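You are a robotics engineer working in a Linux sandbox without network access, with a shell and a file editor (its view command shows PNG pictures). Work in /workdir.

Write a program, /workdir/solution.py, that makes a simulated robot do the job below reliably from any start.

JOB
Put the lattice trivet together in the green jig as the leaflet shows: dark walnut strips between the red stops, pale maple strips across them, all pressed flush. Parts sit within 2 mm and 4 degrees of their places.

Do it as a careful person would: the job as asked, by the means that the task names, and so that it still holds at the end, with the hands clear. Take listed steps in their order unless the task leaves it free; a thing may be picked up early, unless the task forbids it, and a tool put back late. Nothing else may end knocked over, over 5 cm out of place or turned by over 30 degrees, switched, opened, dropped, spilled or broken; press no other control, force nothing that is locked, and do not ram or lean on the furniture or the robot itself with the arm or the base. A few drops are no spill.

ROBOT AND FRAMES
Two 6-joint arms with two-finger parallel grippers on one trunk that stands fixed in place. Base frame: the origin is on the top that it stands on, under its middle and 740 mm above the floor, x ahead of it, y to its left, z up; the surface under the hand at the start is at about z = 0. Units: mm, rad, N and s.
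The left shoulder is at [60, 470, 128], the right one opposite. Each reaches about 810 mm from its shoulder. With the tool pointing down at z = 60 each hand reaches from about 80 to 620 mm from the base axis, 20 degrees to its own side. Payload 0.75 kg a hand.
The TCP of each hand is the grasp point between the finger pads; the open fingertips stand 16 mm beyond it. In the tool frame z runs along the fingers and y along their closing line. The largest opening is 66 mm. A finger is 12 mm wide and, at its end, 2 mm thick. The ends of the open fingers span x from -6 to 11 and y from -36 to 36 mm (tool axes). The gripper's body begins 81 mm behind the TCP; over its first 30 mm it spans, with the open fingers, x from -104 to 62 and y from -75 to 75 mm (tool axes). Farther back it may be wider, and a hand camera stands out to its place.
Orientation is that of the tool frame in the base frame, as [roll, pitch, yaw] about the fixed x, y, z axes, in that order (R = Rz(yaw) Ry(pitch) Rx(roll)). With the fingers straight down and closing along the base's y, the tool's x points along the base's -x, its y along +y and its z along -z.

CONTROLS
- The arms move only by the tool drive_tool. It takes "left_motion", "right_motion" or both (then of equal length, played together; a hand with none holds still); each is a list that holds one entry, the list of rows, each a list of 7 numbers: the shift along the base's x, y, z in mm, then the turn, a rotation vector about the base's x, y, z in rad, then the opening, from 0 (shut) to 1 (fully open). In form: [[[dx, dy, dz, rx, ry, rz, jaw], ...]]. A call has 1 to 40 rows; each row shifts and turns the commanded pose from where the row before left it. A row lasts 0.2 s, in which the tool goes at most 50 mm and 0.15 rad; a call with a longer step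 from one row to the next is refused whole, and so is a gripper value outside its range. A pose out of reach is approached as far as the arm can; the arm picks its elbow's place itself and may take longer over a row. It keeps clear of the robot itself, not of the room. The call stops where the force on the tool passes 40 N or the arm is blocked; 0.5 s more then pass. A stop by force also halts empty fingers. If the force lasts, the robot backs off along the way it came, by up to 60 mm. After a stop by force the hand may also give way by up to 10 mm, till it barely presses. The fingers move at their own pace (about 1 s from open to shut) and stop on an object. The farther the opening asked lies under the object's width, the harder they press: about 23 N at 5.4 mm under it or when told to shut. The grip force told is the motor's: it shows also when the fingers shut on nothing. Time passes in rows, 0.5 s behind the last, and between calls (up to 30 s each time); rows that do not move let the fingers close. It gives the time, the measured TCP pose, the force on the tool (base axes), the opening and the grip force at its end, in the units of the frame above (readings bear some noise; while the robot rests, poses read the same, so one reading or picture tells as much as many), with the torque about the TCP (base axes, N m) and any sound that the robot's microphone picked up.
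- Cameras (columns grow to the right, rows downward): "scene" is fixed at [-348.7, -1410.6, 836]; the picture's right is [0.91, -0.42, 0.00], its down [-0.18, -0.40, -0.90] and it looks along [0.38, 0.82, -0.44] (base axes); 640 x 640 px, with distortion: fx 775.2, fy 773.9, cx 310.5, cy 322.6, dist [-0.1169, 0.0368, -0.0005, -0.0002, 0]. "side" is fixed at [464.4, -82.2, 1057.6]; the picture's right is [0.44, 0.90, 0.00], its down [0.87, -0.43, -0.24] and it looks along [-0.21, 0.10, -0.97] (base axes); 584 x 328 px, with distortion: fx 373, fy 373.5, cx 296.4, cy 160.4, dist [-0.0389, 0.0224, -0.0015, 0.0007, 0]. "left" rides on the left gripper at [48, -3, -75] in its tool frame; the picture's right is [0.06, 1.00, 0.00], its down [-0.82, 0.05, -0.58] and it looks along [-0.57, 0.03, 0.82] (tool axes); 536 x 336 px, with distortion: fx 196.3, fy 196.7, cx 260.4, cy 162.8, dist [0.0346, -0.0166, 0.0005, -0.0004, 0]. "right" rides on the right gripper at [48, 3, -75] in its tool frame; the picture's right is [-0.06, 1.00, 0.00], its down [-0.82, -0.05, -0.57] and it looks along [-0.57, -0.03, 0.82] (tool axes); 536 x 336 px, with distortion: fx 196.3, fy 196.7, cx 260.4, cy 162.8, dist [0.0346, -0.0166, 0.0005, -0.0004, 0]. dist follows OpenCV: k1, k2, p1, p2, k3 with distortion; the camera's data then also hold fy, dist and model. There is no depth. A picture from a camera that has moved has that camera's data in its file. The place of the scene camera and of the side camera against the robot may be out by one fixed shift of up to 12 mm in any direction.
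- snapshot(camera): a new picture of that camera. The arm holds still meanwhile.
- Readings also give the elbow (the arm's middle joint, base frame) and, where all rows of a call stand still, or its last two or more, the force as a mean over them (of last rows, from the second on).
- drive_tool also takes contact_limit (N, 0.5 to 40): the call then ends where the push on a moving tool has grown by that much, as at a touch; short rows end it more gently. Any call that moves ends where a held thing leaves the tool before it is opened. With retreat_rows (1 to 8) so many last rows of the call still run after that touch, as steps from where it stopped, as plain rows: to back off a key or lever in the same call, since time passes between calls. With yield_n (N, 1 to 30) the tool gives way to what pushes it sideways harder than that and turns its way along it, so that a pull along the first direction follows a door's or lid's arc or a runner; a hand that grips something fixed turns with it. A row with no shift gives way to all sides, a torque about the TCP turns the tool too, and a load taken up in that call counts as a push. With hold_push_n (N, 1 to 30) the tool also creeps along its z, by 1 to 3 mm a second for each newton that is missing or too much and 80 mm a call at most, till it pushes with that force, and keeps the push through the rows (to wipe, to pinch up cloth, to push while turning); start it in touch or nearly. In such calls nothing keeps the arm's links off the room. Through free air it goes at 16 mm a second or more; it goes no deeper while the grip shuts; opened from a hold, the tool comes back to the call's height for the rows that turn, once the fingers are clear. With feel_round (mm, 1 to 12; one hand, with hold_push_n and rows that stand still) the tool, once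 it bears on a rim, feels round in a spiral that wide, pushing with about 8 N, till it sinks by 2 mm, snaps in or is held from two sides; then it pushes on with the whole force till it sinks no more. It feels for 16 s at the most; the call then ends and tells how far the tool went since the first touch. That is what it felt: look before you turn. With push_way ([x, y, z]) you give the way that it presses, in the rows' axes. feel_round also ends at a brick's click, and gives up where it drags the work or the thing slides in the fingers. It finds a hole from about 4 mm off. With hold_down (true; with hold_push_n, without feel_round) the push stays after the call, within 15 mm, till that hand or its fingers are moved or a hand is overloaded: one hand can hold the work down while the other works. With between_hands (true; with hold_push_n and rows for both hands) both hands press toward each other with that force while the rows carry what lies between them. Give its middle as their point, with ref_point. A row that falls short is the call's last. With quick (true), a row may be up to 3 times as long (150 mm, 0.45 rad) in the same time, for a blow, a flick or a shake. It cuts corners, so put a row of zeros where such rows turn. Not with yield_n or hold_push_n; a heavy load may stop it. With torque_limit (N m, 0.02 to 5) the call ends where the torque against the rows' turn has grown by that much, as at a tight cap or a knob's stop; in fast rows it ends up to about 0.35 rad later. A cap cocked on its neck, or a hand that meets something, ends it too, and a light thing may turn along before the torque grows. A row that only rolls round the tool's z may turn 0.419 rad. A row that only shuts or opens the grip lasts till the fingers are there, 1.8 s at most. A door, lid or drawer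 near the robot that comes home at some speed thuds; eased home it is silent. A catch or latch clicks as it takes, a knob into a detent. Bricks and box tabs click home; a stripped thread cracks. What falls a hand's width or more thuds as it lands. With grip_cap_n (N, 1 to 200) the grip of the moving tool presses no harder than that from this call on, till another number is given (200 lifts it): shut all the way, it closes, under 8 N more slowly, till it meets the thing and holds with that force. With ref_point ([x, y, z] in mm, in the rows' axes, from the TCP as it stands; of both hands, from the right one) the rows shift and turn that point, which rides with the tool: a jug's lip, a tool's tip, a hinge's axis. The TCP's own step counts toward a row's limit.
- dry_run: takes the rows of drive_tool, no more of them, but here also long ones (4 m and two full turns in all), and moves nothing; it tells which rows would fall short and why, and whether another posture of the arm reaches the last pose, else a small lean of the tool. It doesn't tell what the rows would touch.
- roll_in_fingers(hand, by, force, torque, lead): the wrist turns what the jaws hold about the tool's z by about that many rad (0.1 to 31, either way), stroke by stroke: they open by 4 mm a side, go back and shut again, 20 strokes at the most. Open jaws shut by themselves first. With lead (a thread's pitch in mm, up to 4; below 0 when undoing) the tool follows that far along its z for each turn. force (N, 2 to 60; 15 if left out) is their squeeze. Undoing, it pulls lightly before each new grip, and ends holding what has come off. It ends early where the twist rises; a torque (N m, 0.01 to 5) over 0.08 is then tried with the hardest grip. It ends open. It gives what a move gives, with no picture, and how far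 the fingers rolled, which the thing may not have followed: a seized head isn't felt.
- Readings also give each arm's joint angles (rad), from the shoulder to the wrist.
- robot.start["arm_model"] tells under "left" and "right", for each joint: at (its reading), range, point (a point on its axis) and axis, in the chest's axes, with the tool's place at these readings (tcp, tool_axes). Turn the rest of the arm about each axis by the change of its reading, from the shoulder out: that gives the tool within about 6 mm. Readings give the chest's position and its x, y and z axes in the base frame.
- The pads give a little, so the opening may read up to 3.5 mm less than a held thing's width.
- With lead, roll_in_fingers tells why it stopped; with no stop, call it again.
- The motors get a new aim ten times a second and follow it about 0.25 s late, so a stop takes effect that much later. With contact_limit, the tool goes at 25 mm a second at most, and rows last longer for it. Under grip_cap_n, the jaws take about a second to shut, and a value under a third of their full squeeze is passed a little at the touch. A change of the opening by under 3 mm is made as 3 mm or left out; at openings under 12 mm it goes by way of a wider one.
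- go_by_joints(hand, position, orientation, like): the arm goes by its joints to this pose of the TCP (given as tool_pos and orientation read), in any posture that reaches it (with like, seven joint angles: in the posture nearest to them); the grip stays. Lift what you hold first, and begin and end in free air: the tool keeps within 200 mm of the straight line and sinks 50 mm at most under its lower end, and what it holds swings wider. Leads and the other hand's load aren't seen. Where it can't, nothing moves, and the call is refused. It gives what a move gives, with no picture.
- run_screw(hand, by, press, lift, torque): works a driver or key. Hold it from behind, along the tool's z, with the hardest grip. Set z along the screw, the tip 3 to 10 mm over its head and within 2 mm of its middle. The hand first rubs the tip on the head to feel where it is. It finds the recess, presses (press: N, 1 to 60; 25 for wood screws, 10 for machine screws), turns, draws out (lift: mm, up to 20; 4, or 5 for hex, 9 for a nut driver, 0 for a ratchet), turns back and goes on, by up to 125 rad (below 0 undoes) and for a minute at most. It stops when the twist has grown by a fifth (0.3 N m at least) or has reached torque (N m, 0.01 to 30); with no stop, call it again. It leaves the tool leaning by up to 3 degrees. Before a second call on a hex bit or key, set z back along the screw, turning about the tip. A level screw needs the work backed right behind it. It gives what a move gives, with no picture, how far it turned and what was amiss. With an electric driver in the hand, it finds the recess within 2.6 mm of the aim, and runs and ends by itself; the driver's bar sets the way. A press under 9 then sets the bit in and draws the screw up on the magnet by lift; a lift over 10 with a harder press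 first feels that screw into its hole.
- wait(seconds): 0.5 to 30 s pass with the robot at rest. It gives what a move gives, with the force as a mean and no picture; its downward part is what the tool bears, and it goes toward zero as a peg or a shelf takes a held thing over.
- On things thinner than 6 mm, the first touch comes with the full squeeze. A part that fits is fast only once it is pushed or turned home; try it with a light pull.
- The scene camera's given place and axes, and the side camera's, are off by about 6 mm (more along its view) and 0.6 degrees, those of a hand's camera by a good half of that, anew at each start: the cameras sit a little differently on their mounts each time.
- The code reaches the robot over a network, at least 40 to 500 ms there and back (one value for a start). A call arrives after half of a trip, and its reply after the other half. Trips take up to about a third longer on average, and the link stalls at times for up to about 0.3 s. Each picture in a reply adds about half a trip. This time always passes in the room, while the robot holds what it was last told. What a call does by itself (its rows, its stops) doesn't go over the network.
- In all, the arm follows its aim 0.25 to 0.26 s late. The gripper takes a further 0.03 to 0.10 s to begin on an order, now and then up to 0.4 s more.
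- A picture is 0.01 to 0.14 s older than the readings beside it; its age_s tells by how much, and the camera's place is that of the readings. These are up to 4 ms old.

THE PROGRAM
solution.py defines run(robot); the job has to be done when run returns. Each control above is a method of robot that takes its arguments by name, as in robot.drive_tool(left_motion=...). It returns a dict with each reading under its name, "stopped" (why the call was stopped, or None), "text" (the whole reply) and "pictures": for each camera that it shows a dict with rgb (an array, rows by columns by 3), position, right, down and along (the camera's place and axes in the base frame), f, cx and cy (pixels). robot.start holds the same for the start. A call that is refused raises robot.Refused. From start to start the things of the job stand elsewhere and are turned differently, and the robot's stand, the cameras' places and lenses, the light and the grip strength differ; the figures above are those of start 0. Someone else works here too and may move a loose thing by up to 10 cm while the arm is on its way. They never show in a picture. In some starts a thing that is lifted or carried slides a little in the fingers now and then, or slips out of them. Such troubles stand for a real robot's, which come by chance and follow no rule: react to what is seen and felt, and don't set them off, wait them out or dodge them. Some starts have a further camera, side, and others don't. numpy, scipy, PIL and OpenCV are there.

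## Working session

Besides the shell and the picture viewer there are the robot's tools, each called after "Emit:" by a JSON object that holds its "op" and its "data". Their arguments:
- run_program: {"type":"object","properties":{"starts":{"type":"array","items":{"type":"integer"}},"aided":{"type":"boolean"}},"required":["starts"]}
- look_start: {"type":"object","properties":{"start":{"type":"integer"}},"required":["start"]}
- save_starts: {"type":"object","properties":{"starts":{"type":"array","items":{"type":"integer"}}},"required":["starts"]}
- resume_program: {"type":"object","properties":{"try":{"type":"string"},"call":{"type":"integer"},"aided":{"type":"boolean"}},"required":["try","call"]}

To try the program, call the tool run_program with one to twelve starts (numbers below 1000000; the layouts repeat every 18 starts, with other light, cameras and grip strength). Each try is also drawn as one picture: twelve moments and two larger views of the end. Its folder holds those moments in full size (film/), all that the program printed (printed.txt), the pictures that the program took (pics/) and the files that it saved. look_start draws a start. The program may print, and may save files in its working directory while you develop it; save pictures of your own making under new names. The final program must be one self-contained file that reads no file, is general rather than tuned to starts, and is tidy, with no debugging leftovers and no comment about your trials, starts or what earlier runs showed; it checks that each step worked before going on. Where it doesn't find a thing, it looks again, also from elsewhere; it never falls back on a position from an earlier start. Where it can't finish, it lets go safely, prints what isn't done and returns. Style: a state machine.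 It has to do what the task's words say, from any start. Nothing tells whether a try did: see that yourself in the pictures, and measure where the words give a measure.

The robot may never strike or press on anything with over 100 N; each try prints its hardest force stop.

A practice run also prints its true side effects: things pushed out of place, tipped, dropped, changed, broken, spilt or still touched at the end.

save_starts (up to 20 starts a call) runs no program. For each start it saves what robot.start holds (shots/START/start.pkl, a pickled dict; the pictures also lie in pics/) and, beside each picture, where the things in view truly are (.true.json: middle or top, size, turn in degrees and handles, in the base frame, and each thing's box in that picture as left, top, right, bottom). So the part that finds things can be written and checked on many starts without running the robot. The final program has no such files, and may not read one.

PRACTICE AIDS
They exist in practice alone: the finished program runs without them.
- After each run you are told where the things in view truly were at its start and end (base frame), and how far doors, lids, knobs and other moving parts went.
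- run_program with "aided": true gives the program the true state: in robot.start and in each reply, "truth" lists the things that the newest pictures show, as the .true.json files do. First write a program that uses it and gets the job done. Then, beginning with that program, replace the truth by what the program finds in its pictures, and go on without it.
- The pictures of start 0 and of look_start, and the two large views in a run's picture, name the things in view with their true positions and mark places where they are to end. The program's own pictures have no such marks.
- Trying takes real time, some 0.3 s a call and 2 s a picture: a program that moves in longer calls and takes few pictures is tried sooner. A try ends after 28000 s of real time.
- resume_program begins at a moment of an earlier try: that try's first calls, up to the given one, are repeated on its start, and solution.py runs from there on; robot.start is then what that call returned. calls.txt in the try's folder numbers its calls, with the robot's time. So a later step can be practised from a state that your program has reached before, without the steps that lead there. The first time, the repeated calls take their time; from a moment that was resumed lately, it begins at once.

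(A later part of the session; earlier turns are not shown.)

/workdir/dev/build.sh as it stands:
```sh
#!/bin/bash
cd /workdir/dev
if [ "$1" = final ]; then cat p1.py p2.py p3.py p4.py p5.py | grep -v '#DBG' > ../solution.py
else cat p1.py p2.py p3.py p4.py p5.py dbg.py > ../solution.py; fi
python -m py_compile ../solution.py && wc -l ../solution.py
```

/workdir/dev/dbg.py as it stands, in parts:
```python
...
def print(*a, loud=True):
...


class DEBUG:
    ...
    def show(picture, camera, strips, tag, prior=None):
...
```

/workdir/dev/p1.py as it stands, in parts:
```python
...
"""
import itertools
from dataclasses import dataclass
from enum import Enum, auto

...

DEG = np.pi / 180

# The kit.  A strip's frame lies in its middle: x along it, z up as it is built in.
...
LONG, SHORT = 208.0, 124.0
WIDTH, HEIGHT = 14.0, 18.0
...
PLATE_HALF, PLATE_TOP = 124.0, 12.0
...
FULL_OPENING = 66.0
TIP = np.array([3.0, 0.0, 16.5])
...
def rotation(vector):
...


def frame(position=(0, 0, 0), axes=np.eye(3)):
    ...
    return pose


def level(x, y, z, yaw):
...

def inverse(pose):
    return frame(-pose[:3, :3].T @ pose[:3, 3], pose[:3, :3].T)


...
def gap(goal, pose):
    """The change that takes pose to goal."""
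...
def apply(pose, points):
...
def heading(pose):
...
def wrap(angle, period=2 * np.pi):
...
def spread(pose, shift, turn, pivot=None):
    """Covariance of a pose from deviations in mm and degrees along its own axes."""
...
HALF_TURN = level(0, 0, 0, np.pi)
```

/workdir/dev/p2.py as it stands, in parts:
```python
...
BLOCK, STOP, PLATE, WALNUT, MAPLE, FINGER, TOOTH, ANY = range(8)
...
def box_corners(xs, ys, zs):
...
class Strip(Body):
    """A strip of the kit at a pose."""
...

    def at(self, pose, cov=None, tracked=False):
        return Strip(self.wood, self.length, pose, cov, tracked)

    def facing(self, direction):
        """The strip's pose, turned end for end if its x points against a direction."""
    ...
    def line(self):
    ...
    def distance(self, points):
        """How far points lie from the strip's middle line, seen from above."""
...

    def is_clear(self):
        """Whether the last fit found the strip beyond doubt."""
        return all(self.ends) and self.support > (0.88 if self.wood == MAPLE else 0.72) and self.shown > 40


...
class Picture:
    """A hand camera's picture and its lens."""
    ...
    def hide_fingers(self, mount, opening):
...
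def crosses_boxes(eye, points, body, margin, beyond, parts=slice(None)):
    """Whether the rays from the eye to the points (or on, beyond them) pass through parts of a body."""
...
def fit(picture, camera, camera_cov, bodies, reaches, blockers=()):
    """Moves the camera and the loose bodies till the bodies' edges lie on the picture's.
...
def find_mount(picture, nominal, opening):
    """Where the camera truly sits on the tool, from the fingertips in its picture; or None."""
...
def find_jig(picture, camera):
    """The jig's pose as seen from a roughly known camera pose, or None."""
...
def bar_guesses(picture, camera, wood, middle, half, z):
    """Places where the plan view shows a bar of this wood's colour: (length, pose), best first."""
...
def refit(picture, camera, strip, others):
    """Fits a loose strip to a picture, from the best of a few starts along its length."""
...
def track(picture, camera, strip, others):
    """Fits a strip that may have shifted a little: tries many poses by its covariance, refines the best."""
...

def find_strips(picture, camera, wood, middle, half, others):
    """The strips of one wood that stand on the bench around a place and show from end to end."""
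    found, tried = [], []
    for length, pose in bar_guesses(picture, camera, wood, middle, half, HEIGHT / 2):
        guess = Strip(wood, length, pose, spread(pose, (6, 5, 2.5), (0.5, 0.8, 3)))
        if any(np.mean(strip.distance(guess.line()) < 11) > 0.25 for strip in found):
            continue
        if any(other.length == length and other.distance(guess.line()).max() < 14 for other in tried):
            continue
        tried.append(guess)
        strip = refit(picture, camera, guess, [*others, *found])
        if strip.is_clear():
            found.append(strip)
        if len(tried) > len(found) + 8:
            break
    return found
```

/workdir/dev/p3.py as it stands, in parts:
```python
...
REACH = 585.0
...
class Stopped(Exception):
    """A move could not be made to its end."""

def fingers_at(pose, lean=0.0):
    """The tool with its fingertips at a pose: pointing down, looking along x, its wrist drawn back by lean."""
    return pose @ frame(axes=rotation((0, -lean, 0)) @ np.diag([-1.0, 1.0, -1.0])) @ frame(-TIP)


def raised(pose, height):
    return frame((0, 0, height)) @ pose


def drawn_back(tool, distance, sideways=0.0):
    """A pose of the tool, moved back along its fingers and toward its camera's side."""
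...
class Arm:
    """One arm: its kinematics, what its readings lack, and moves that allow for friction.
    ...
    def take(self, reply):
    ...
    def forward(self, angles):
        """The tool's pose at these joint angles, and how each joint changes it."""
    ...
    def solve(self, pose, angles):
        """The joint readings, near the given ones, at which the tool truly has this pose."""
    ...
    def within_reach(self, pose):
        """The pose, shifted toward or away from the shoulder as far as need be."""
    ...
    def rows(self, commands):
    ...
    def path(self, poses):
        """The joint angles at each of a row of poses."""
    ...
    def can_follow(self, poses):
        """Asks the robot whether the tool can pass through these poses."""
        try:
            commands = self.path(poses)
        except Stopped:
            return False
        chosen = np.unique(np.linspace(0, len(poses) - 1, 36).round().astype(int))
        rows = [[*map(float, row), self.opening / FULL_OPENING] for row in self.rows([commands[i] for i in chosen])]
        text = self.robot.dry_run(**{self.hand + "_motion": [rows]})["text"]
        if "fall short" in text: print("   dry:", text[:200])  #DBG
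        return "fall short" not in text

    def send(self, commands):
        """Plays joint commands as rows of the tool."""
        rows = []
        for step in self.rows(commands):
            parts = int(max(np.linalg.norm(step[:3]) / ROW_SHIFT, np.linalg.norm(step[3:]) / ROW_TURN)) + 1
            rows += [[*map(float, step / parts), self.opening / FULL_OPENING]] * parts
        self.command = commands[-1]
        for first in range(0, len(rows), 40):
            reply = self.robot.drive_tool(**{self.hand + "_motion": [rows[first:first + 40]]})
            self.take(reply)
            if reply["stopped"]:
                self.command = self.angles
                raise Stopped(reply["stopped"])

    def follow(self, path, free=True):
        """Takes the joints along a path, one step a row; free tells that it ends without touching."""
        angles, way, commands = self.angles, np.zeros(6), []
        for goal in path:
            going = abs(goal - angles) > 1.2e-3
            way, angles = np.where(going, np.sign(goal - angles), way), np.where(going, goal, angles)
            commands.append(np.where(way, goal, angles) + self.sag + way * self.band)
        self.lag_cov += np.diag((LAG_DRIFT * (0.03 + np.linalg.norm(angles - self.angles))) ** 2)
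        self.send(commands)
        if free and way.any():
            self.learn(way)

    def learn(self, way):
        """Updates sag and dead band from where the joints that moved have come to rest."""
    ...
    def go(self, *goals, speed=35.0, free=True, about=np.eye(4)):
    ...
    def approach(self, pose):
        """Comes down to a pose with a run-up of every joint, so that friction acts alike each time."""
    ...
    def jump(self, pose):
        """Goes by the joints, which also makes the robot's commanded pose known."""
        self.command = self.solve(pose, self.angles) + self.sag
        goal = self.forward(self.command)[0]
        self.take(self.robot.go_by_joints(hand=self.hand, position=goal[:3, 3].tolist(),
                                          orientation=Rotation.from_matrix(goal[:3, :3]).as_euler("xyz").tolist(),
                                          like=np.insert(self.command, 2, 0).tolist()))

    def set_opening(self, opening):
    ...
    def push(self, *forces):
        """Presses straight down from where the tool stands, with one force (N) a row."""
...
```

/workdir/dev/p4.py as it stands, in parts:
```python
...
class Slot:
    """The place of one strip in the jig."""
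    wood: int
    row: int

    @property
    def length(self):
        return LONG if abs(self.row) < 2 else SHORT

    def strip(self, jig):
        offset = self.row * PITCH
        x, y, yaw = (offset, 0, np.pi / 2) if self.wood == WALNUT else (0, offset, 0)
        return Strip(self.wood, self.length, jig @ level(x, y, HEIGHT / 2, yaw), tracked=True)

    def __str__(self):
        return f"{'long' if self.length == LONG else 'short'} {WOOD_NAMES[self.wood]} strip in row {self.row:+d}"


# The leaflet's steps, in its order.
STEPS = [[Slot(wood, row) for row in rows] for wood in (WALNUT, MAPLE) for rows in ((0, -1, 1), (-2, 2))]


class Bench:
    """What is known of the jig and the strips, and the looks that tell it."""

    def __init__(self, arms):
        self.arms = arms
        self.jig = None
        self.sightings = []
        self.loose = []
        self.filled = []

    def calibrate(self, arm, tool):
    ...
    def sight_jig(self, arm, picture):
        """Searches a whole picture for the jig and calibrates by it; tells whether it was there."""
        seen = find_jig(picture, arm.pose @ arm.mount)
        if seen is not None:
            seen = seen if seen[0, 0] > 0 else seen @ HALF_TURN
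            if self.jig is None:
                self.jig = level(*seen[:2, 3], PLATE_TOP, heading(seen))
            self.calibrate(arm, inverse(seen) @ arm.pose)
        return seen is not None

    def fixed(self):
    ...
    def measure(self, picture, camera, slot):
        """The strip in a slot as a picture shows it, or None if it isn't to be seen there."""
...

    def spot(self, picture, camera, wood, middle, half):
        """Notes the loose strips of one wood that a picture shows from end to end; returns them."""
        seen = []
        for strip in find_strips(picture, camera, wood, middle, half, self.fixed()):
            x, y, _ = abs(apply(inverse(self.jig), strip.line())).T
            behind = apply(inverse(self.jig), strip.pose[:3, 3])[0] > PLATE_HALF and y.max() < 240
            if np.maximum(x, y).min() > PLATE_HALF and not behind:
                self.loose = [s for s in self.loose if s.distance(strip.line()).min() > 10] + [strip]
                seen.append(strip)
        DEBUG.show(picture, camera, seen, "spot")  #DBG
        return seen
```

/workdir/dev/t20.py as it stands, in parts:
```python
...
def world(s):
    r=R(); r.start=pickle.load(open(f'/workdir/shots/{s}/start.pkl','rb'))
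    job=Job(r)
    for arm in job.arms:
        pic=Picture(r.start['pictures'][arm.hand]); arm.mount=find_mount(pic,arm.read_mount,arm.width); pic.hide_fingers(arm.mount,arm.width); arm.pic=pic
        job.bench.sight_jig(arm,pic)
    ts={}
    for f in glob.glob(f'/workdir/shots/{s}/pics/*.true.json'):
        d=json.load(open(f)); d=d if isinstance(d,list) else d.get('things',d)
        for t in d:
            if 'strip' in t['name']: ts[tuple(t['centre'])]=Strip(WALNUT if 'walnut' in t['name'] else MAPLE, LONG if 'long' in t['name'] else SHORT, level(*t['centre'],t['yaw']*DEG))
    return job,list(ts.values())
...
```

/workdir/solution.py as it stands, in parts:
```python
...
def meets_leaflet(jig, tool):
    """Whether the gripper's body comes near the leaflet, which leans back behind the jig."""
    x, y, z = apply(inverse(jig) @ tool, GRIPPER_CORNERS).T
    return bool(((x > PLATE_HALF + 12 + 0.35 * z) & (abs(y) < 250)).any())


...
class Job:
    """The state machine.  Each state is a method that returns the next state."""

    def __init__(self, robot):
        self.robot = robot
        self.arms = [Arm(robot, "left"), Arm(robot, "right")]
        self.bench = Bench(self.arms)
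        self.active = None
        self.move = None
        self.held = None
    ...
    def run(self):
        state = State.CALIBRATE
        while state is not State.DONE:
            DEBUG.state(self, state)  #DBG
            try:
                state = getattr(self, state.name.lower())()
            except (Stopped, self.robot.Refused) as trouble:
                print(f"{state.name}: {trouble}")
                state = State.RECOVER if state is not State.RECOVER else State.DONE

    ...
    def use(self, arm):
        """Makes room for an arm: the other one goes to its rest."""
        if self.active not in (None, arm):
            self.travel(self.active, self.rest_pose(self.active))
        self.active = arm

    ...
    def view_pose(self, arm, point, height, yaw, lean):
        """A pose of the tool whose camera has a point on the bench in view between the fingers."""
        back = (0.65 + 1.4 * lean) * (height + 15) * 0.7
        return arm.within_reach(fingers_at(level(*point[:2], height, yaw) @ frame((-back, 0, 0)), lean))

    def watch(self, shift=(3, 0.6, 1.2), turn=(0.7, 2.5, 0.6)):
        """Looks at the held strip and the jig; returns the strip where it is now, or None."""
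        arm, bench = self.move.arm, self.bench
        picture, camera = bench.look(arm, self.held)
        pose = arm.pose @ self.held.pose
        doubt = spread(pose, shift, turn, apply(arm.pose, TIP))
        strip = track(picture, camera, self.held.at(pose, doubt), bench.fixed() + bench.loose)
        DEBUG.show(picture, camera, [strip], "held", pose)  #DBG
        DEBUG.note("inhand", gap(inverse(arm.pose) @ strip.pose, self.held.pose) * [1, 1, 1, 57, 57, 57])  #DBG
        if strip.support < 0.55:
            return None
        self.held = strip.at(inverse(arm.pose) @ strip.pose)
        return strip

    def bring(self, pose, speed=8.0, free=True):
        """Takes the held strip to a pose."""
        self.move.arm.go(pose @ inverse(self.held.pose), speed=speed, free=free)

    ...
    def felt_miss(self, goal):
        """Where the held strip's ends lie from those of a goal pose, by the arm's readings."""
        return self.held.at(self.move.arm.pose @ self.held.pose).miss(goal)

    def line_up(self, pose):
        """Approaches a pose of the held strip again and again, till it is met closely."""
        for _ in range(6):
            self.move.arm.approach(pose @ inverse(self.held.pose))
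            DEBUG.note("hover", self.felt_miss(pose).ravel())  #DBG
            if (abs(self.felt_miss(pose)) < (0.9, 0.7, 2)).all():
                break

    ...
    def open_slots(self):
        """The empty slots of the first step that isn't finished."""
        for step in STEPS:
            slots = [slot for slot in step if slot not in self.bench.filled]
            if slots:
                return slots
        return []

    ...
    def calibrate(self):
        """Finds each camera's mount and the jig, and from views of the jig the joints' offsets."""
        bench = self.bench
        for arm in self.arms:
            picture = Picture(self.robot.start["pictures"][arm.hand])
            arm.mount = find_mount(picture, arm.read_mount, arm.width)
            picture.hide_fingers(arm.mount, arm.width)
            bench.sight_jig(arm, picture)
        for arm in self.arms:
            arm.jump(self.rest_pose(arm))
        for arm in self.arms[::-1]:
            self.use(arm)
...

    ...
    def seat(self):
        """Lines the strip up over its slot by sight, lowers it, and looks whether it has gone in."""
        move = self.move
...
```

```bash
cd /workdir/dev; mkdir -p old; cp p?.py dbg.py old/; python - <<'E'
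import re
def sub(f,a,b):
    s=open(f).read(); assert s.count(a)==1,(f,a,s.count(a)); open(f,'w').write(s.replace(a,b))
sub('p1.py','''def inverse(pose):''','''def rolled(pose, angle):
    return pose @ frame(axes=rotation((angle, 0, 0)))


def raised(pose, height):
    return frame((0, 0, height)) @ pose


def inverse(pose):''')
sub('p1.py','import itertools\nfrom dataclasses import dataclass','import itertools\nfrom contextlib import suppress\nfrom dataclasses import dataclass, replace')
sub('p1.py','DEG = np.pi / 180\n','DEG, QUARTER = np.pi / 180, np.pi / 2\n')
sub('p3.py','''def raised(pose, height):
    return frame((0, 0, height)) @ pose


''','')
sub('p2.py','''    def at(self, pose, cov=None, tracked=False):''','''    @property
    def kind(self):
        return self.wood, self.length

    @property
    def roll(self):
        """By how many quarter turns about its length it is from standing as it is built in."""
        return round(np.arctan2(self.pose[2, 1], self.pose[2, 2]) / QUARTER)

    def bed(self):
        """A frame in its middle with x along it and y level; a slight slope counts as none."""
        slope = np.arcsin(self.pose[2, 0])
        tilt = rotation((0, -slope * (abs(slope) > 2 * DEG), 0))
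        return level(*self.pose[:3, 3], heading(self.pose)) @ frame(axes=tilt)

    def at(self, pose, cov=None, tracked=False):''')
sub('p2.py','''    def is_clear(self):
        """Whether the last fit found the strip beyond doubt."""
        return all(self.ends) and self.support > (0.88 if self.wood == MAPLE else 0.72) and self.shown > 40
''','''    def is_borne_out(self):
        """Whether the last fit found the strip's edges where they should be."""
        return self.support > (0.88 if self.wood == MAPLE else 0.72) and self.shown > 40

    def is_clear(self):
        return self.is_borne_out() and all(self.ends)
''')
sub('p2.py','''def find_strips(picture''','''def examine(picture, camera, strip, others):
    """Fits a strip that may have fallen, on each of its four sides; gives the best fit."""
    bed = strip.bed()
    doubt = spread(bed, (6, 4, 7), (6, 4, 3))
    trials = [refit(picture, camera, strip.at(rolled(bed, quarter * QUARTER), doubt), others) for quarter in range(4)]
    return max(trials, key=lambda trial: trial.support + 0.1 * sum(trial.ends))


def find_fallen(picture, camera, kind, middle, half, others):
    """A strip of one kind that lies on any side, on the bench or on other things; or None."""
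    wood, length = kind
    tried = []
    for z in HEIGHT / 2 + np.array([0, 15, 30]):
        guesses = [Strip(*kind, pose) for size, pose in bar_guesses(picture, camera, wood, middle, half, z)
                   if size == length]
        fresh = []
        for guess in guesses:
            known = [other for other in others if isinstance(other, Strip) and other.wood == wood]
            if len(fresh) < 4 and not any(np.median(other.distance(guess.line())) < 10 for other in known + fresh):
                fresh.append(guess)
        tried += [examine(picture, camera, guess, others) for guess in fresh]
    return max((strip for strip in tried if strip.is_clear()), key=lambda strip: strip.support, default=None)


def find_strips(picture''')
sub('p3.py','''        self.command = commands[-1]
        for first in range(0, len(rows), 40):
            reply = self.robot.drive_tool(**{self.hand + "_motion": [rows[first:first + 40]]})
            self.take(reply)
            if reply["stopped"]:
                self.command = self.angles
                raise Stopped(reply["stopped"])
''','''        for first in range(0, len(rows), 40):
            reply = self.robot.drive_tool(**{self.hand + "_motion": [rows[first:first + 40]]})
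            self.take(reply)
            if reply["stopped"]:
                self.command = self.angles
                raise Stopped(reply["stopped"])
        self.command = commands[-1]
''')
sub('p3.py','''        """Takes the joints along a path, one step a row; free tells that it ends without touching."""''',
'''        """Takes the joints along a path, one step a row; free tells that it should end without touching."""''')
sub('p3.py','''        if free and way.any():
            self.learn(way)
''','''        miss = self.forward(self.angles)[0][:3, 3] - self.forward(path[-1])[0][:3, 3]
        if np.linalg.norm(miss) > 40:
            self.command = self.angles
            raise Stopped("the arm fell short of its aim")
        if free and miss[2] > 4 and self.force[2] > 10:
            raise Blocked("something is in the way")
        if free and way.any():
            self.learn(way)
''')
sub('p3.py','''def fingers_at(''','''class Blocked(Stopped):
    """A move through what should be free air has ended on something."""


def fingers_at(''')
sub('p3.py','''        self.command = self.solve(pose, self.angles) + self.sag
        goal = self.forward(self.command)[0]
''','''        command = self.solve(pose, self.angles) + self.sag
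        goal = self.forward(command)[0]
''')
sub('p3.py','''like=np.insert(self.command, 2, 0).tolist()))
''','''like=np.insert(command, 2, 0).tolist()))
        self.command = command
''')
sub('p3.py','''            commands = self.path(poses)
        except''','''            commands = self.path(poses)
        except''')

s=open('p4.py').read()
s=s.replace('''    def strip(self, jig):''','''    @property
    def kind(self):
        return self.wood, self.length

    def strip(self, jig):''')
s=s.replace('''

class Bench:''','''KIT = {step[0].kind: len(step) for step in STEPS}

# Points on one finger in the tool frame, y counted from its pad outward, and on the gripper's rail.
FINGER_POINTS = np.array([[-2, 0, 16.5], [8, 0, 16.5], [-2, 2, 16.5], [8, 2, 16.5], [-5, 1, 7], [-5, 5, 7], [10, 5, 7]])
RAIL_POINTS = np.array(box_corners((-30, 0, 30), (-75, 75), (-81,)))


class Bench:''')
s=s.replace('''        seen = find_jig(picture, arm.pose @ arm.mount)
''','''        if arm.mount is None:
            arm.mount = find_mount(picture, arm.read_mount, arm.width)
            if arm.mount is None:
                return False
            picture.hide_fingers(arm.mount, arm.width)
        seen = find_jig(picture, arm.pose @ arm.mount)
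''')
s=s[:s.index('    def spot(self')]+'''    def missing(self):
        """The kinds of which not every strip is accounted for."""
        return [kind for kind in KIT if sum(each.kind == kind for each in self.loose + self.filled) < KIT[kind]]

    def is_on_jig(self, strip):
        return abs(apply(inverse(self.jig), strip.line())[:, :2]).max(1).min() < PLATE_HALF

    def note(self, strip):
        """Takes in a sighting of a loose strip, in place of an older one."""
        x, y, _ = apply(inverse(self.jig), strip.pose[:3, 3])
        on_leaflet = x > PLATE_HALF and abs(y) < 150
        if on_leaflet or any(abs(strip.miss(slot.strip(self.jig).pose)).max() < 6 for slot in self.filled):
            return
        self.loose = [s for s in self.loose if np.median(s.distance(strip.line())) > 10] + [strip]
        alike = [each for each in self.loose + self.filled if each.kind == strip.kind]
        if len(alike) > KIT[strip.kind]:
            self.loose.remove(alike[0])

    def spot(self, picture, camera, fallen):
        """Notes the loose strips that a picture shows from end to end; fallen ones too, if asked."""
        middle = camera[:2, 3] + 200 * camera[:2, 2]
        seen = [strip for wood in (WALNUT, MAPLE) for strip in find_strips(picture, camera, wood, middle, 280, self.fixed())
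                if not self.is_on_jig(strip)]
        for strip in seen:
            self.note(strip)
        for kind in self.missing() if fallen else ():
            strip = find_fallen(picture, camera, kind, middle, 240, self.fixed() + self.loose)
            if strip is not None:
                seen.append(strip)  #DBG
                self.note(strip)
        DEBUG.show(picture, camera, seen, "spot")  #DBG

    def clashes(self, tool, opening, strip):
        """How many points of the gripper come down on something other than this strip."""
        fingers = [(FINGER_POINTS + (0, width / 2, 0)) * (1, side, 1) for side in (-1, 1) for width in (WIDTH + 2, opening)]
        points, above = apply(tool, np.concatenate([*fingers, RAIL_POINTS])), tool[:3, 3] + (0, 0, 1e5)
        return sum(crosses_boxes(above, points, body, 1.0, False).sum() for body in self.fixed() + self.loose
                   if body is not strip)
'''
open('p4.py','w').write(s)
E
cat > p5.py <<'E'


# ---------------------------------------------------------------- planning

CARRY_HEIGHT = 45.0
GRIP_OPENING = 28.0
TIPPING = 46 * DEG
# How far behind a strip's middle the fingers may take it.  The first place keeps both ends in the
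# camera's view and lies between two crossing strips; the others do for a move on the bench.
GRIP_PLACES = {LONG: (63, 21, 95, -21), SHORT: (21, 52, -21)}
LEAN_COSTS = {0.0: 0, 10 * DEG: 1, 20 * DEG: 2.5, -12 * DEG: 2}
GRIPPER_CORNERS = np.array(box_corners((-104, 70), (-75, 75), (-81,)))
# Places round the jig, as x, y and heading in degrees: where a strip may be put down,
# and, for either side, where the camera looks for strips, first and then further.
PARKING = ([(x, y, 90) for x in (-160, -200) for y in (-60, 0, 60)]
           + [(x, y * side, 0) for x in (-60, 0) for y in (160, 210, 260) for side in (-1, 1)])
FIRST_VIEWS = [(-50, 240, 0), (-50, 300, -90), (-50, 420, 0)]
FURTHER_VIEWS = [(-110, 240, 0), (-110, 180, -45), (-50, 300, -45), (70, 480, -45), (-50, 60, -90),
                 (-50, 180, -90), (10, 360, 45), (-170, 0, -90), (0, 20, 0)]


@dataclass
class Move:
    """One arm takes a strip's bed from start to goal; hold is the tool's pose on that bed."""
    cost: float
    arm: Arm
    strip: Strip
    start: np.ndarray
    hold: np.ndarray
    goal: np.ndarray = None
    slot: Slot = None


def view_pose(point, yaw, height, lean, back=48.0):
    """A pose of the tool whose camera has a point on the bench in view between the fingers."""
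    return fingers_at(level(*point[:2], height, yaw) @ frame((-back, 0, 0)), lean)


def views_of(strip, height, lean):
    """Poses of the tool that show a strip: from its two ends and from its two sides."""
    point, yaw = strip.pose[:3, 3], heading(strip.pose)
    return [view_pose(point, yaw + quarter * QUARTER, height + 30 * (quarter % 2), lean, -20 if quarter % 2 else 48)
            for quarter in range(4)]


def meets_leaflet(jig, tool):
    """Whether the gripper's body comes near the leaflet, which leans back behind the jig."""
    x, y, z = apply(inverse(jig) @ tool, GRIPPER_CORNERS).T
    return bool(((x > PLATE_HALF + 12 + 0.35 * z) & (abs(y) < 250)).any())


def effort(arm, tool, jig):
    """How awkward a pose of the tool is for an arm; infinite where it won't do."""
    stretch, twist = arm.stretch(raised(tool, max(0, 75 - tool[2, 3]))), abs(arm.twist(tool)) / DEG
    out = np.linalg.norm(tool[:2, 3] - arm.shoulder[:2])
    if stretch > REACH or twist > 160 or out < 130 or meets_leaflet(jig, tool):
        return np.inf
    return max(0, stretch - 530) / 12 + max(0, twist - 90) / 25 + max(0, 220 - out) / 20


def grips(bench, strip, spare):
    """The ways to take hold of a strip, as moves without a goal; with spare, also at the other places."""
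    found = []
    places = GRIP_PLACES[strip.length][:None if spare else 1]
    for start, place, lean in itertools.product((strip.bed(), strip.bed() @ HALF_TURN), places, LEAN_COSTS):
        hold = fingers_at(frame((-place, 0, -1)), lean)
        cost = LEAN_COSTS[lean] + 3 * (place != places[0]) + 3 * bench.clashes(start @ hold, GRIP_OPENING, strip)
        found += [Move(cost + effort(arm, start @ hold, bench.jig), arm, strip, start, hold) for arm in bench.arms]
    return [move for move in found if move.cost < np.inf]


def taken_to(bench, moves, place, slot=None):
    """The moves with a place as their goal, either way round.  A fallen strip is tipped toward upright."""
    found = []
    for move, goal in itertools.product(moves, (place, place @ HALF_TURN)):
        roll = move.strip.at(move.strip.facing(move.start[:3, 0])).roll
        goal = rolled(raised(goal, 2.3 * bool(roll)), -np.sign(roll) * TIPPING)
        cost = move.cost + 1.5 * effort(move.arm, goal @ move.hold, bench.jig)
        if cost < np.inf and not (roll and bench.clashes(goal @ move.hold, GRIP_OPENING, move.strip)):
            found.append(replace(move, cost=cost, goal=goal, slot=slot))
    return found


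def moves_into(bench, strip, slots):
    """The moves that take a strip straight into one of the slots."""
    moves = [] if strip.roll else grips(bench, strip, False)
    return [move for slot in slots if slot.kind == strip.kind
            for move in taken_to(bench, moves, slot.strip(bench.jig).pose, slot)]


def moves_aside(bench, strip, moves, slots):
    """The moves with a free place on the bench as their goal, rated also by the way on from there."""
    found = []
    for x, y, yaw in PARKING:
        parked = strip.at(bench.jig @ level(x, y, HEIGHT / 2 - PLATE_TOP, yaw * DEG))
        if all(other is strip or other.distance(parked.line()).min() > 42 for other in bench.loose):
            onward = min((move.cost for move in moves_into(bench, parked, slots)), default=50)
            found += [replace(move, cost=move.cost + onward + 7) for move in taken_to(bench, moves, parked.pose)]
    return found


def carry_stages(move, jig):
    """The bed's poses on its way: up, away from the leaflet, across while it turns, and over its goal."""
    stages = []
    for end in (move.start, move.goal):
        high = level(*end[:2, 3], CARRY_HEIGHT + HEIGHT / 2, heading(end))
        x = apply(inverse(jig), high[:3, 3])[0]
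        excess = x + move.strip.length / 2 - PLATE_HALF + 8
        turns = abs(wrap(heading(move.start) - heading(move.goal))) > 20 * DEG
        back = frame(-excess * jig[:3, 0]) @ high
        lengthwise = abs(end[:3, 0] @ jig[:3, 0]) > 0.5
        stages.append([high, back] if excess > 0 and (turns or lengthwise and end is move.start) else [high])
    return stages[0] + stages[1][::-1]


# ---------------------------------------------------------------- the job

MOST_SETBACKS = 10


class State(Enum):
    CALIBRATE = auto()
    SURVEY = auto()
    PLAN = auto()
    GRIP = auto()
    CARRY = auto()
    SET_ASIDE = auto()
    SEAT = auto()
    PRESS = auto()
    CHECK = auto()
    RECOVER = auto()
    GIVE_UP = auto()
    FINISH = auto()
    END = auto()


class Job:
    """The state machine.  Each state is a method that returns the next state."""

    def __init__(self, robot):
        self.robot = robot
        self.arms = [Arm(robot, "left"), Arm(robot, "right")]
        self.bench = Bench(self.arms)
        self.active = None      # the arm that is not at its rest
        self.move = None        # the move in hand
        self.held = None        # the strip in the fingers, in the tool frame
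        self.lost = None        # a strip to be looked for, where it was last
        self.slot = None        # the slot to be pressed, and the points at which
        self.presses = []
        self.unchecked = []     # filled slots that have to be looked at
        self.pressed = []       # slots pressed since their strip was last laid in
        self.failed_grips = []
        self.setbacks = []      # for each one, how many slots were filled then

    def run(self):
        state = State.CALIBRATE
        while state is not State.END:
            DEBUG.state(self, state)  #DBG
            try:
                state = getattr(self, state.name.lower())()
            except (Stopped, self.robot.Refused, np.linalg.LinAlgError) as trouble:
                state = self.setback(f"{state.name}: {trouble}", State.RECOVER)

    def setback(self, text, state):
        """Reports a trouble and goes on with a state, unless the job no longer gets on."""
        print(text)
        self.setbacks.append(len(self.bench.filled))
        return state if self.setbacks.count(self.setbacks[-1]) <= MOST_SETBACKS else State.GIVE_UP

    def open_slots(self):
        """The empty slots of the first step that isn't finished."""
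        empty = ([slot for slot in step if slot not in self.bench.filled] for step in STEPS)
        return next((slots for slots in empty if slots), [])

    def doubt_lattice(self):
        """Marks the top layer for a check.  Maple strips that lie right hold the walnut ones right."""
        filled = self.bench.filled
        self.unchecked = [slot for slot in filled if slot.wood == MAPLE] or list(filled)

    # -------- moving an empty hand

    def rest_pose(self, arm):
        return fingers_at(level(*(arm.shoulder[:2] + (220, -20 * arm.side)), 170, 0))

    def use(self, arm):
        """Makes room for an arm: the other one goes to its rest."""
        other = self.active
        if other not in (None, arm) and not self.travel(other, self.rest_pose(other)):
            other.go(raised(other.pose, 80))
            other.jump(self.rest_pose(other))
        self.active = arm

    def travel(self, arm, goal):
        """Takes an empty hand to a pose above everything on the bench; tells whether there was a way."""
        self.use(arm)
        start = arm.pose
        stages = [arm.within_reach(raised(pose, 85 - pose[2, 3])) for pose in (start, goal) if pose[2, 3] < 80]
        if start[2, 3] < 60:
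            stages.insert(0, raised(start, 65 - start[2, 3]))
        route = arm.route([*stages, goal], 42)
        if not arm.can_follow(route):
            return False
        arm.follow(arm.path(route))
        return True

    def visit(self, tools, opening, exact=False):
        """Takes a hand to one pose after another, the handiest first; yields the arm and the pose.

        Unless exact, a pose may be shifted into an arm's reach.
        """
        options = []
        for (index, tool), arm in itertools.product(enumerate(tools), self.arms):
            pose = tool if exact else arm.within_reach(tool)
            cost = effort(arm, pose, self.bench.jig) + np.linalg.norm(gap(pose, tool)) / 15
            if cost < 12:
                options.append((cost, index, arm, pose))
        while options:
            options.sort(key=lambda option: option[0] + 4 * (option[2] is not self.active)
                         + 2 * np.linalg.norm(gap(option[3], option[2].pose)[3:]))
            _, index, arm, pose = options.pop(0)
            arm.opening = opening
            if self.travel(arm, pose):
                options = [option for option in options if option[1] != index]
                yield arm, pose

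    def looks(self, tools):
        """Yields the picture and the camera's pose from one pose of the tool after another."""
        for arm, _ in self.visit(tools, FULL_OPENING):
            yield self.bench.look(arm)

    # -------- handling a strip

    def is_holding(self):
        width = HEIGHT if self.move.strip.roll % 2 else WIDTH
        return width - 3.6 < self.move.arm.width < width + 1.5

    def choose(self, moves):
        """Takes up the cheapest move that the robot can make; tells whether there was one."""
        for move in sorted(moves, key=lambda move: move.cost + (move.arm is not self.active))[:20]:
            self.use(move.arm)
            beds = (raised(move.start, CARRY_HEIGHT), move.start, *carry_stages(move, self.bench.jig), move.goal)
            if move.arm.can_follow(move.arm.route([bed @ move.hold for bed in beds], 60, inverse(move.hold))):
                self.move = move
                DEBUG.note("move", move.arm.hand, move.cost, str(move.slot), move.start[:3, 3], heading(move.start) / DEG, move.goal[:3, 3], heading(move.goal) / DEG, move.hold[:3, 3], "roll", move.strip.roll)  #DBG
                return True
        return False

    def put_aside(self, reason):
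        """Plans to put the held strip down on the bench, to be gripped anew."""
        arm = self.move.arm
        strip = self.held.at(arm.pose @ self.held.pose)
        holding = Move(0, arm, strip, strip.pose, inverse(self.held.pose))
        self.doubt_lattice()
        if not self.choose(moves_aside(self.bench, strip, [holding], self.open_slots())):
            self.move = replace(self.move, slot=None)
        return self.setback(reason, State.CARRY)

    def watch(self, *doubts):
        """Looks at the held strip and the jig; returns the strip where it is now, or None.

        Each doubt is a shift and a turn by which it may have moved in the fingers.
        """
        arm, bench = self.move.arm, self.bench
        picture, camera = bench.look(arm, self.held)
        pose = arm.pose @ self.held.pose
        for shift, turn in doubts:
            expected = self.held.at(pose, spread(pose, shift, turn, apply(arm.pose, TIP)))
            strip = track(picture, camera, expected, bench.fixed() + bench.loose)
            DEBUG.show(picture, camera, [strip], "held", pose)  #DBG
            DEBUG.note("inhand", gap(inverse(arm.pose) @ strip.pose, self.held.pose) * [1, 1, 1, 57, 57, 57])  #DBG
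            if strip.support > 0.65:
                self.held = strip.at(inverse(arm.pose) @ strip.pose)
                return strip
        return None

    def bring(self, pose, speed=8.0, free=True):
        """Takes the held strip to a pose."""
        self.move.arm.go(pose @ inverse(self.held.pose), speed=speed, free=free)

    def felt_miss(self, goal):
        """Where the held strip's ends lie from those of a goal pose, by the arm's readings."""
        return self.held.at(self.move.arm.pose @ self.held.pose).miss(goal)

    def line_up(self, pose):
        """Approaches a pose of the held strip again and again, till it is met closely."""
        for _ in range(6):
            self.move.arm.approach(pose @ inverse(self.held.pose))
            DEBUG.note("hover", self.felt_miss(pose).ravel())  #DBG
            if (abs(self.felt_miss(pose)) < (0.9, 0.7, 2)).all():
                break

    def land(self, aim, walnut):
        """Lowers the held strip and pushes it down; harder once a maple strip's notches have taken."""
        arm = self.move.arm
        for height in (0,) if walnut else (14, 5):
            self.bring(raised(aim, height), speed=6, free=False)
            DEBUG.note("level", height, self.felt_miss(aim).ravel(), "F", arm.force)  #DBG
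            if self.felt_miss(aim)[0, 2] > height + 4:
                break
        arm.push(4, 8, 8)
        DEBUG.note("pushed", self.felt_miss(aim).ravel(), "F", arm.force)  #DBG
        if not walnut and self.felt_miss(aim)[0, 2] < 6:
            for force in (12, 18):
                arm.push(force / 2, force, force)
                DEBUG.note("pushed", self.felt_miss(aim).ravel(), "F", arm.force)  #DBG

    def let_go(self):
        arm = self.move.arm
        arm.push(0, 0)
        arm.set_opening(GRIP_OPENING)
        self.held = None
        arm.go(raised(arm.pose, 30), speed=12)

    # -------- states

    def calibrate(self):
        """Finds each camera's mount and the jig, and from views of the jig the joints' offsets."""
        bench = self.bench
        for arm in self.arms if not self.setbacks else ():
            bench.sight_jig(arm, Picture(self.robot.start["pictures"][arm.hand]))
            arm.jump(self.rest_pose(arm))
        for arm, y in itertools.product(self.arms, (0, 120, -120)):
            if bench.jig is None and self.travel(arm, arm.within_reach(view_pose((300, y), 0, 220, -15 * DEG))):
                bench.sight_jig(arm, arm.picture())
        if bench.jig is None:
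            return self.setback("The jig is not to be seen.", State.CALIBRATE)
        for arm in self.arms:
            middle, seen = bench.jig[:3, 3] + (-20, 20 * arm.side, 0), 0
            for yaw, height, lean in ((45, 150, -10), (90, 90, 0), (0, 70, 0), (50, 70, 10)):
                pose = view_pose(middle, -arm.side * yaw * DEG, height + 10 * len(self.setbacks), lean * DEG)
                seen += self.travel(arm, arm.within_reach(pose)) and bench.sight_jig(arm, arm.picture())
                DEBUG.note("calib", arm.hand, seen, arm.offsets / DEG, bench.jig[:3, 3], heading(bench.jig) / DEG)  #DBG
            if seen < 2:
                return self.setback(f"The {arm.hand} camera does not see the jig.", State.CALIBRATE)
        return State.SURVEY

    def survey(self):
        """Looks round till every strip is accounted for, beginning where one was lost."""
        bench, troubled = self.bench, bool(self.setbacks)
        rounds = [views_of(self.lost, 130, -10 * DEG)] if self.lost else []
        for views in (FIRST_VIEWS, FURTHER_VIEWS)[:1 + troubled]:
            rounds.append([view_pose(apply(bench.jig, (x, y * side, 0)), side * yaw * DEG, 230, -15 * DEG)
                           for x, y, yaw in views for side in (-1, 1)])
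        for picture, camera in itertools.chain.from_iterable(map(self.looks, rounds)):
            bench.spot(picture, camera, troubled)
            if not bench.missing():
                break
        self.lost = None
        return State.PLAN

    def plan(self):
        """Chooses what comes next: a strip that has strayed onto the jig, a check, or the leaflet's next strip."""
        bench, slots = self.bench, self.open_slots()
        strips = [strip for strip in bench.loose if bench.is_on_jig(strip)]
        for strip, slot in itertools.product(strips, slots):
            miss = abs(strip.miss(slot.strip(bench.jig).pose))
            if strip.kind == slot.kind and not strip.roll and (miss < (2.5, 2, 9)).all() and slot not in self.pressed:
                bench.loose.remove(strip)
                place = GRIP_PLACES[slot.length][0]
                self.slot, self.presses = slot, list(apply(strip.pose, [(x, 0, HEIGHT / 2) for x in (-place, place)]))
                return State.PRESS
        if not strips and self.unchecked:
            return State.CHECK
        if not strips and not slots:
            return State.FINISH
        strips = strips or [strip for strip in bench.loose if strip.kind == slots[0].kind]
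        moves = [move for strip in strips for move in moves_into(bench, strip, slots)]
        if min((move.cost for move in moves), default=np.inf) > 7 or self.failed_grips:
            moves += [move for strip in strips for move in moves_aside(bench, strip, grips(bench, strip, True), slots)]
        for move, tool in itertools.product(moves, self.failed_grips):
            move.cost += 6 * (np.linalg.norm(gap(move.start @ move.hold, tool) * (1, 1, 1, 30, 30, 30)) < 15)
        if self.choose(moves):
            return State.GRIP
        return self.setback("No strip for the next slot is in sight and in reach.", State.SURVEY)

    def grip(self):
        """Looks at the strip from above and from close by, and takes it if it still lies as it did."""
        move, bench = self.move, self.bench
        arm, strip = move.arm, move.strip.at(move.strip.facing(move.start[:3, 0]))
        self.failed_grips.append(move.start @ move.hold)
        arm.opening = FULL_OPENING
        if not self.travel(arm, arm.within_reach(drawn_back(move.start @ move.hold, 80, 20))):
            return self.setback("There is no way to the strip.", State.PLAN)
        bench.loose.remove(move.strip)
        self.lost = strip
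        fallen = strip.roll or strip.pose[2, 3] > HEIGHT / 2 + 4
        for look, doubt in enumerate((5, 2.5, 2, 2)):
            picture, camera = bench.look(arm)
            cov = spread(strip.bed(), (doubt, doubt, 4 if fallen else 2.5), (5, 3, 2) if fallen else (0.5, 0.8, 2))
            fitted = refit(picture, camera, strip.at(strip.pose, cov), bench.fixed() + bench.loose)
            DEBUG.show(picture, camera, [fitted], "grip")  #DBG
            if not fitted.is_borne_out() or not (look or any(fitted.ends)):
                return self.setback("The strip no longer lies as it did.", State.SURVEY)
            strip = fitted if fallen else strip.at(fitted.bed())
            tool = strip.bed() @ move.hold
            off = gap(tool, arm.pose)
            DEBUG.note("grip", fitted.pose[:3, 3], off * [1, 1, 1, 57, 57, 57])  #DBG
            if (abs(off[:3] @ tool[:3, :3]) < (4, 3.5, 35)).all():
                break
            arm.opening = GRIP_OPENING
            arm.go(drawn_back(tool, 24), speed=20)
        arm.go(tool, speed=8)
        arm.set_opening(0)
        DEBUG.note("width", arm.width, gap(tool, arm.pose) * [1, 1, 1, 57, 57, 57])  #DBG
        if not self.is_holding():
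            self.let_go()
            return self.setback("The fingers did not close on the strip as they should.", State.SURVEY)
        self.held, self.lost, self.failed_grips = strip.at(inverse(move.hold)), None, []
        return State.CARRY

    def carry(self):
        """Lifts the strip and takes it, low, to above its goal."""
        move = self.move
        arm = move.arm
        move.start = arm.pose @ self.held.pose
        first, *stages = (pose @ inverse(self.held.pose) for pose in carry_stages(move, self.bench.jig))
        arm.go(first, speed=15, about=self.held.pose)
        arm.go(*stages, speed=28, about=self.held.pose)
        if not self.is_holding():
            return self.setback("The strip has left the fingers.", State.RECOVER)
        return State.SEAT if move.slot else State.SET_ASIDE

    def set_aside(self):
        """Puts the strip down on the bench.  A fallen one is set on its edge and pushed over."""
        arm, goal, strip = self.move.arm, self.move.goal, self.held
        arm.go(raised(goal, 14) @ inverse(strip.pose), speed=20, about=strip.pose)
        self.bring(raised(goal, -1), speed=5, free=False)
        arm.push(2, 4)
        if not self.move.strip.roll:
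            self.let_go()
            self.bench.loose.append(strip.at(goal))
            return State.PLAN
        arm.push(0, 0)
        arm.set_opening(HEIGHT + 5)
        self.held, self.lost = None, strip.at(goal)
        over = frame(np.r_[goal[:2, 2] * 22, 0]) @ arm.pose
        arm.go(over, speed=4, free=False)
        arm.go(drawn_back(over, 50), speed=10)
        return self.setback("A fallen strip has been tipped over.", State.SURVEY)

    def seat(self):
        """Lines the strip up over its slot by sight, lowers it, and looks whether it has gone in."""
        move, bench = self.move, self.bench
        arm, goal, slot = move.arm, move.goal, move.slot
        walnut = slot.wood == WALNUT
        hover, aim = (10 if walnut else 24), goal
        if walnut:
            # The fingers can push it down the chamfer of the near stop, and of the blocks beside an outer row.
            aim = frame(-0.5 * goal[:3, 0] - 0.6 * int(slot.row / 2) * bench.jig[:3, 0]) @ goal
        for _ in range(6):
            # A little aside from the slot, no edge of the jig lies close behind the strip's end.
            self.bring(raised(goal, hover + 5) @ frame((6, 0, 0)), speed=15)
            seen = self.watch(((3, 0.6, 1.5), (0.7, 2.5, 0.6)), ((8, 1, 5), (2, 7, 1.5)))
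            tool = goal @ inverse(self.held.pose)
            if seen is None or bench.clashes(tool, GRIP_OPENING, None) or meets_leaflet(bench.jig, tool):
                return self.put_aside("The strip has shifted in the fingers.")
            self.line_up(raised(aim, hover))
            self.land(aim, walnut)
            seen = self.watch(((0.2, 0.1, 0.3), (0.1, 1.5, 0.1)))
            if seen is not None: DEBUG.note("down", slot.wood, seen.miss(goal).ravel(), "F", arm.force)  #DBG
            if seen is not None and (seen.miss(goal)[:, 2] < (2.2, 5)).all() and abs(seen.miss(goal)[:, :2]).max() < 1.6:
                self.let_go()
                self.slot, self.presses = slot, [apply(goal, (GRIP_PLACES[slot.length][0], 0, HEIGHT / 2))]
                self.pressed = []
                return State.PRESS
            arm.go(raised(arm.pose, hover - self.felt_miss(goal)[:, 2].min()), speed=10)
        return self.put_aside(f"The {slot} does not go in.")

    def press(self):
        """Presses the strip flush with the shut fingertips."""
        bench, slot = self.bench, self.slot
        bench.filled.append(slot)
        self.pressed.append(slot)
        self.unchecked = [slot, *self.unchecked]
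        if slot.length == SHORT and not any(other.length == SHORT for other in self.open_slots()):
            self.doubt_lattice()
        force = 8 if slot.wood == WALNUT else 20
        for point in self.presses:
            above = [fingers_at(level(*point + (0, 0, 35), heading(bench.jig) + quarter * QUARTER), lean)
                     for quarter in range(4) for lean in LEAN_COSTS]
            for arm, pose in self.visit([pose for pose in above if not meets_leaflet(bench.jig, raised(pose, -35))], 0, True):
                bench.look(arm)
                for _ in range(3):
                    arm.approach(raised(pose, -27))
                    DEBUG.note("over", gap(arm.pose, raised(pose, -27))[:3])  #DBG
                    if np.linalg.norm(gap(arm.pose, pose)[:2]) < 2:
                        break
                arm.go(raised(pose, -36), speed=5, free=False)
                for share in (0.6, 1):
                    arm.push(share * force / 2, share * force, share * force)
                    DEBUG.note("pressed", gap(arm.pose, raised(pose, -35))[:3], "F", arm.force)  #DBG
                arm.push(0, 0)
                arm.go(raised(arm.pose, 25), speed=10)
                break
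        return State.CHECK

    def check(self):
        """Looks at a filled slot till one view shows its strip in place; else the strip counts as loose."""
        bench, slot = self.bench, self.unchecked[0]
        astray = None
        for picture, camera in self.looks(views_of(slot.strip(bench.jig), 75, 0)):
            for each in set(self.unchecked):
                strip = bench.measure(picture, camera, each)
                DEBUG.note("check", str(each), strip and strip.miss(each.strip(bench.jig).pose).ravel())  #DBG
                if strip and (abs(strip.miss(each.strip(bench.jig).pose)) < (1.5, 1.4, 2.4)).all():
                    self.unchecked = [other for other in self.unchecked if other != each]
                elif strip and each == slot:
                    astray = strip.at(strip.pose)
            if slot not in self.unchecked:
                return State.PLAN
        self.unchecked = [other for other in self.unchecked if other != slot]
        bench.filled.remove(slot)
        if astray:
            bench.loose.append(astray)
        self.lost = None if astray else slot.strip(bench.jig)
        return self.setback(f"The {slot} is not in its place.", State.PLAN if astray else State.SURVEY)

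    def recover(self):
        """After a stop or a loss: lifts the hand, then puts its strip aside or goes to look for it."""
        arm = self.active
        if not self.bench.sightings or arm is None:
            return State.CALIBRATE
        DEBUG.note("RECOVER", arm.hand, arm.width, arm.pose[:3, 3], arm.force)  #DBG
        if self.held and not self.is_holding():
            self.held, self.lost = None, self.held.at(arm.pose @ self.held.pose)
        if not self.held:
            arm.set_opening(GRIP_OPENING)
        arm.go(raised(arm.pose, max(10, 75 - arm.pose[2, 3])), speed=12, free=False)
        arm.jump(arm.pose)
        if self.held:
            return self.put_aside("The strip is put aside.") if self.move.slot else State.CARRY
        self.doubt_lattice()
        return State.SURVEY if self.lost else State.PLAN

    def give_up(self):
        """Puts down what is held and tells what is left undone."""
        with suppress(Stopped, self.robot.Refused):
            if self.held and self.is_holding():
                self.put_aside("Giving up.")
                self.carry()
                self.set_aside()
        for slot in itertools.chain(*STEPS):
            if slot not in self.bench.filled or slot in self.unchecked:
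                print(f"Not done: the {slot}.")
        return self.withdraw()

    def finish(self):
        print("All ten strips lie flush in their places.")
        return self.withdraw()

    def withdraw(self):
        with suppress(Stopped, self.robot.Refused):
            if self.active:
                self.active.set_opening(GRIP_OPENING)
                self.use(self.arms[self.active is self.arms[0]])
        return State.END


def run(robot):
    Job(robot).run()
E
cat >> dbg.py <<'E'


DROPS = 0.0
if DROPS:
    _carry, _rng = Job.carry, None
    def carry(self):
        global _rng
        move, arm = self.move, self.move.arm
        _rng = _rng or np.random.default_rng(int(abs(arm.home_pose[0, 3]) * 1000))
        if move.strip.roll or self.setbacks.count(len(self.bench.filled)) > 2 or _rng.random() > DROPS:
            return _carry(self)
        move.start = arm.pose @ self.held.pose
        stages = carry_stages(move, self.bench.jig) + [raised(move.goal, 10 if move.strip.wood == WALNUT else 24)] * bool(move.slot)
        route = arm.route([p @ inverse(self.held.pose) for p in stages], 28, self.held.pose)
        k = int(_rng.integers(3, len(route) + 4)); roll = _rng.choice([0, 0, 0, -40, 40]) * (k < len(route) - 6)
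        arm.follow(arm.path(route[:k]))
        if roll: arm.go(rolled(raised(arm.pose @ self.held.pose, 10), roll * DEG) @ inverse(self.held.pose), about=self.held.pose)
        print(f"   TESTDROP {k}/{len(route)} roll {roll}")
        arm.opening = 40
        if roll or k >= len(route): arm.send([arm.command])
        else: arm.follow(arm.path(route[k:k + 3]), free=False)
        arm.go(raised(arm.pose, 25)); arm.set_opening(0)
        raise Stopped("test drop")
    Job.carry = carry
E
./build.sh; cat > t23.py <<'E'
__name__='x'; exec(open('/workdir/dev/t20.py').read())
for s in range(18):
    job,strips=world(s); b=job.bench; b.loose=strips; out=[]; t=time.time()
    job.choose=lambda moves: (setattr(job,'move',min(moves,key=lambda m:m.cost)) or True) if moves else False
    for k in range(16):
        st=job.plan()
        if st is not State.GRIP: break
        m=job.move; b.loose.remove(m.strip); out.append(f'{m.arm.hand[0]}{m.cost:.0f}'+('' if m.slot else '*'))
        if m.slot: b.filled.append(m.slot)
        else: b.loose.append(m.strip.at(m.goal))
    print(s,st.name,len(strips),' '.join(out),round(time.time()-t,1))
E
python t23.py
```

```text
1673 ../solution.py
0 FINISH 0 l0 l1 l2 l1 l8 r0 r0 r4 r0 r9* l0 0.4
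1 FINISH 0 l0 l1 l2 l1 l8 r0 r0 r3 r0 r8* l0 0.4
2 FINISH 0 l0 l0 l0 l0 l2 r0 r0 r2 r0 r5 0.1
3 FINISH 0 r4 l5 l7* r0 l7 l8* r0 r0 r0 r2 r0 r1 0.4
4 FINISH 0 r0 l8* r0 l8* r0 r6 l10* r0 r0 r0 r0 r0 r0 0.4
5 FINISH 0 l0 l0 l1 l0 l5 r1 r5 r7* l0 r0 r7* l0 0.4
6 FINISH 0 l0 l1 l1 l1 l5 r0 r1 r3 r0 r1 0.1
7 FINISH 0 l0 l0 l1 l0 l5 r1 r5 r7* l0 r0 r7* l0 0.4
8 FINISH 0 l0 l0 l1 l0 l5 r1 r5 r7* l0 r0 r7* l0 0.4
9 FINISH 0 l1 l2 l2 l2 l8* r1 r0 r2 r3 r0 r2 0.2
10 FINISH 0 l2 l2 l3 l3 l8* r1 r0 r1 r3 r0 r0 0.2
11 FINISH 0 l1 l2 l2 l2 l8* r1 r0 r2 r2 r0 r2 0.2
12 FINISH 0 l1 l2 l2 l2 l8* r1 r0 r0 r2 r0 r3 0.2
13 FINISH 0 l0 l0 l1 l0 l6 r0 r0 r2 r0 r7* l0 0.3
14 FINISH 0 l1 l1 l2 l1 l7* r0 r0 r0 r2 r0 r5 0.2
15 FINISH 0 l0 l1 l1 l1 l5 r0 r2 r2 r0 r3 0.1
16 FINISH 0 r2 l5 l7* r0 l7 l9* r1 r0 r0 r0 r0 r1 0.3
17 FINISH 0 l0 l0 l0 l0 l7 r0 r0 r2 r0 r7* l0 0.3
```

```bash
cd /workdir/dev; sed -i 's/and slot not in self.pressed:/and self.pressed.count(slot) < 2:/' p5.py; ./build.sh
```

```text
1673 ../solution.py
```

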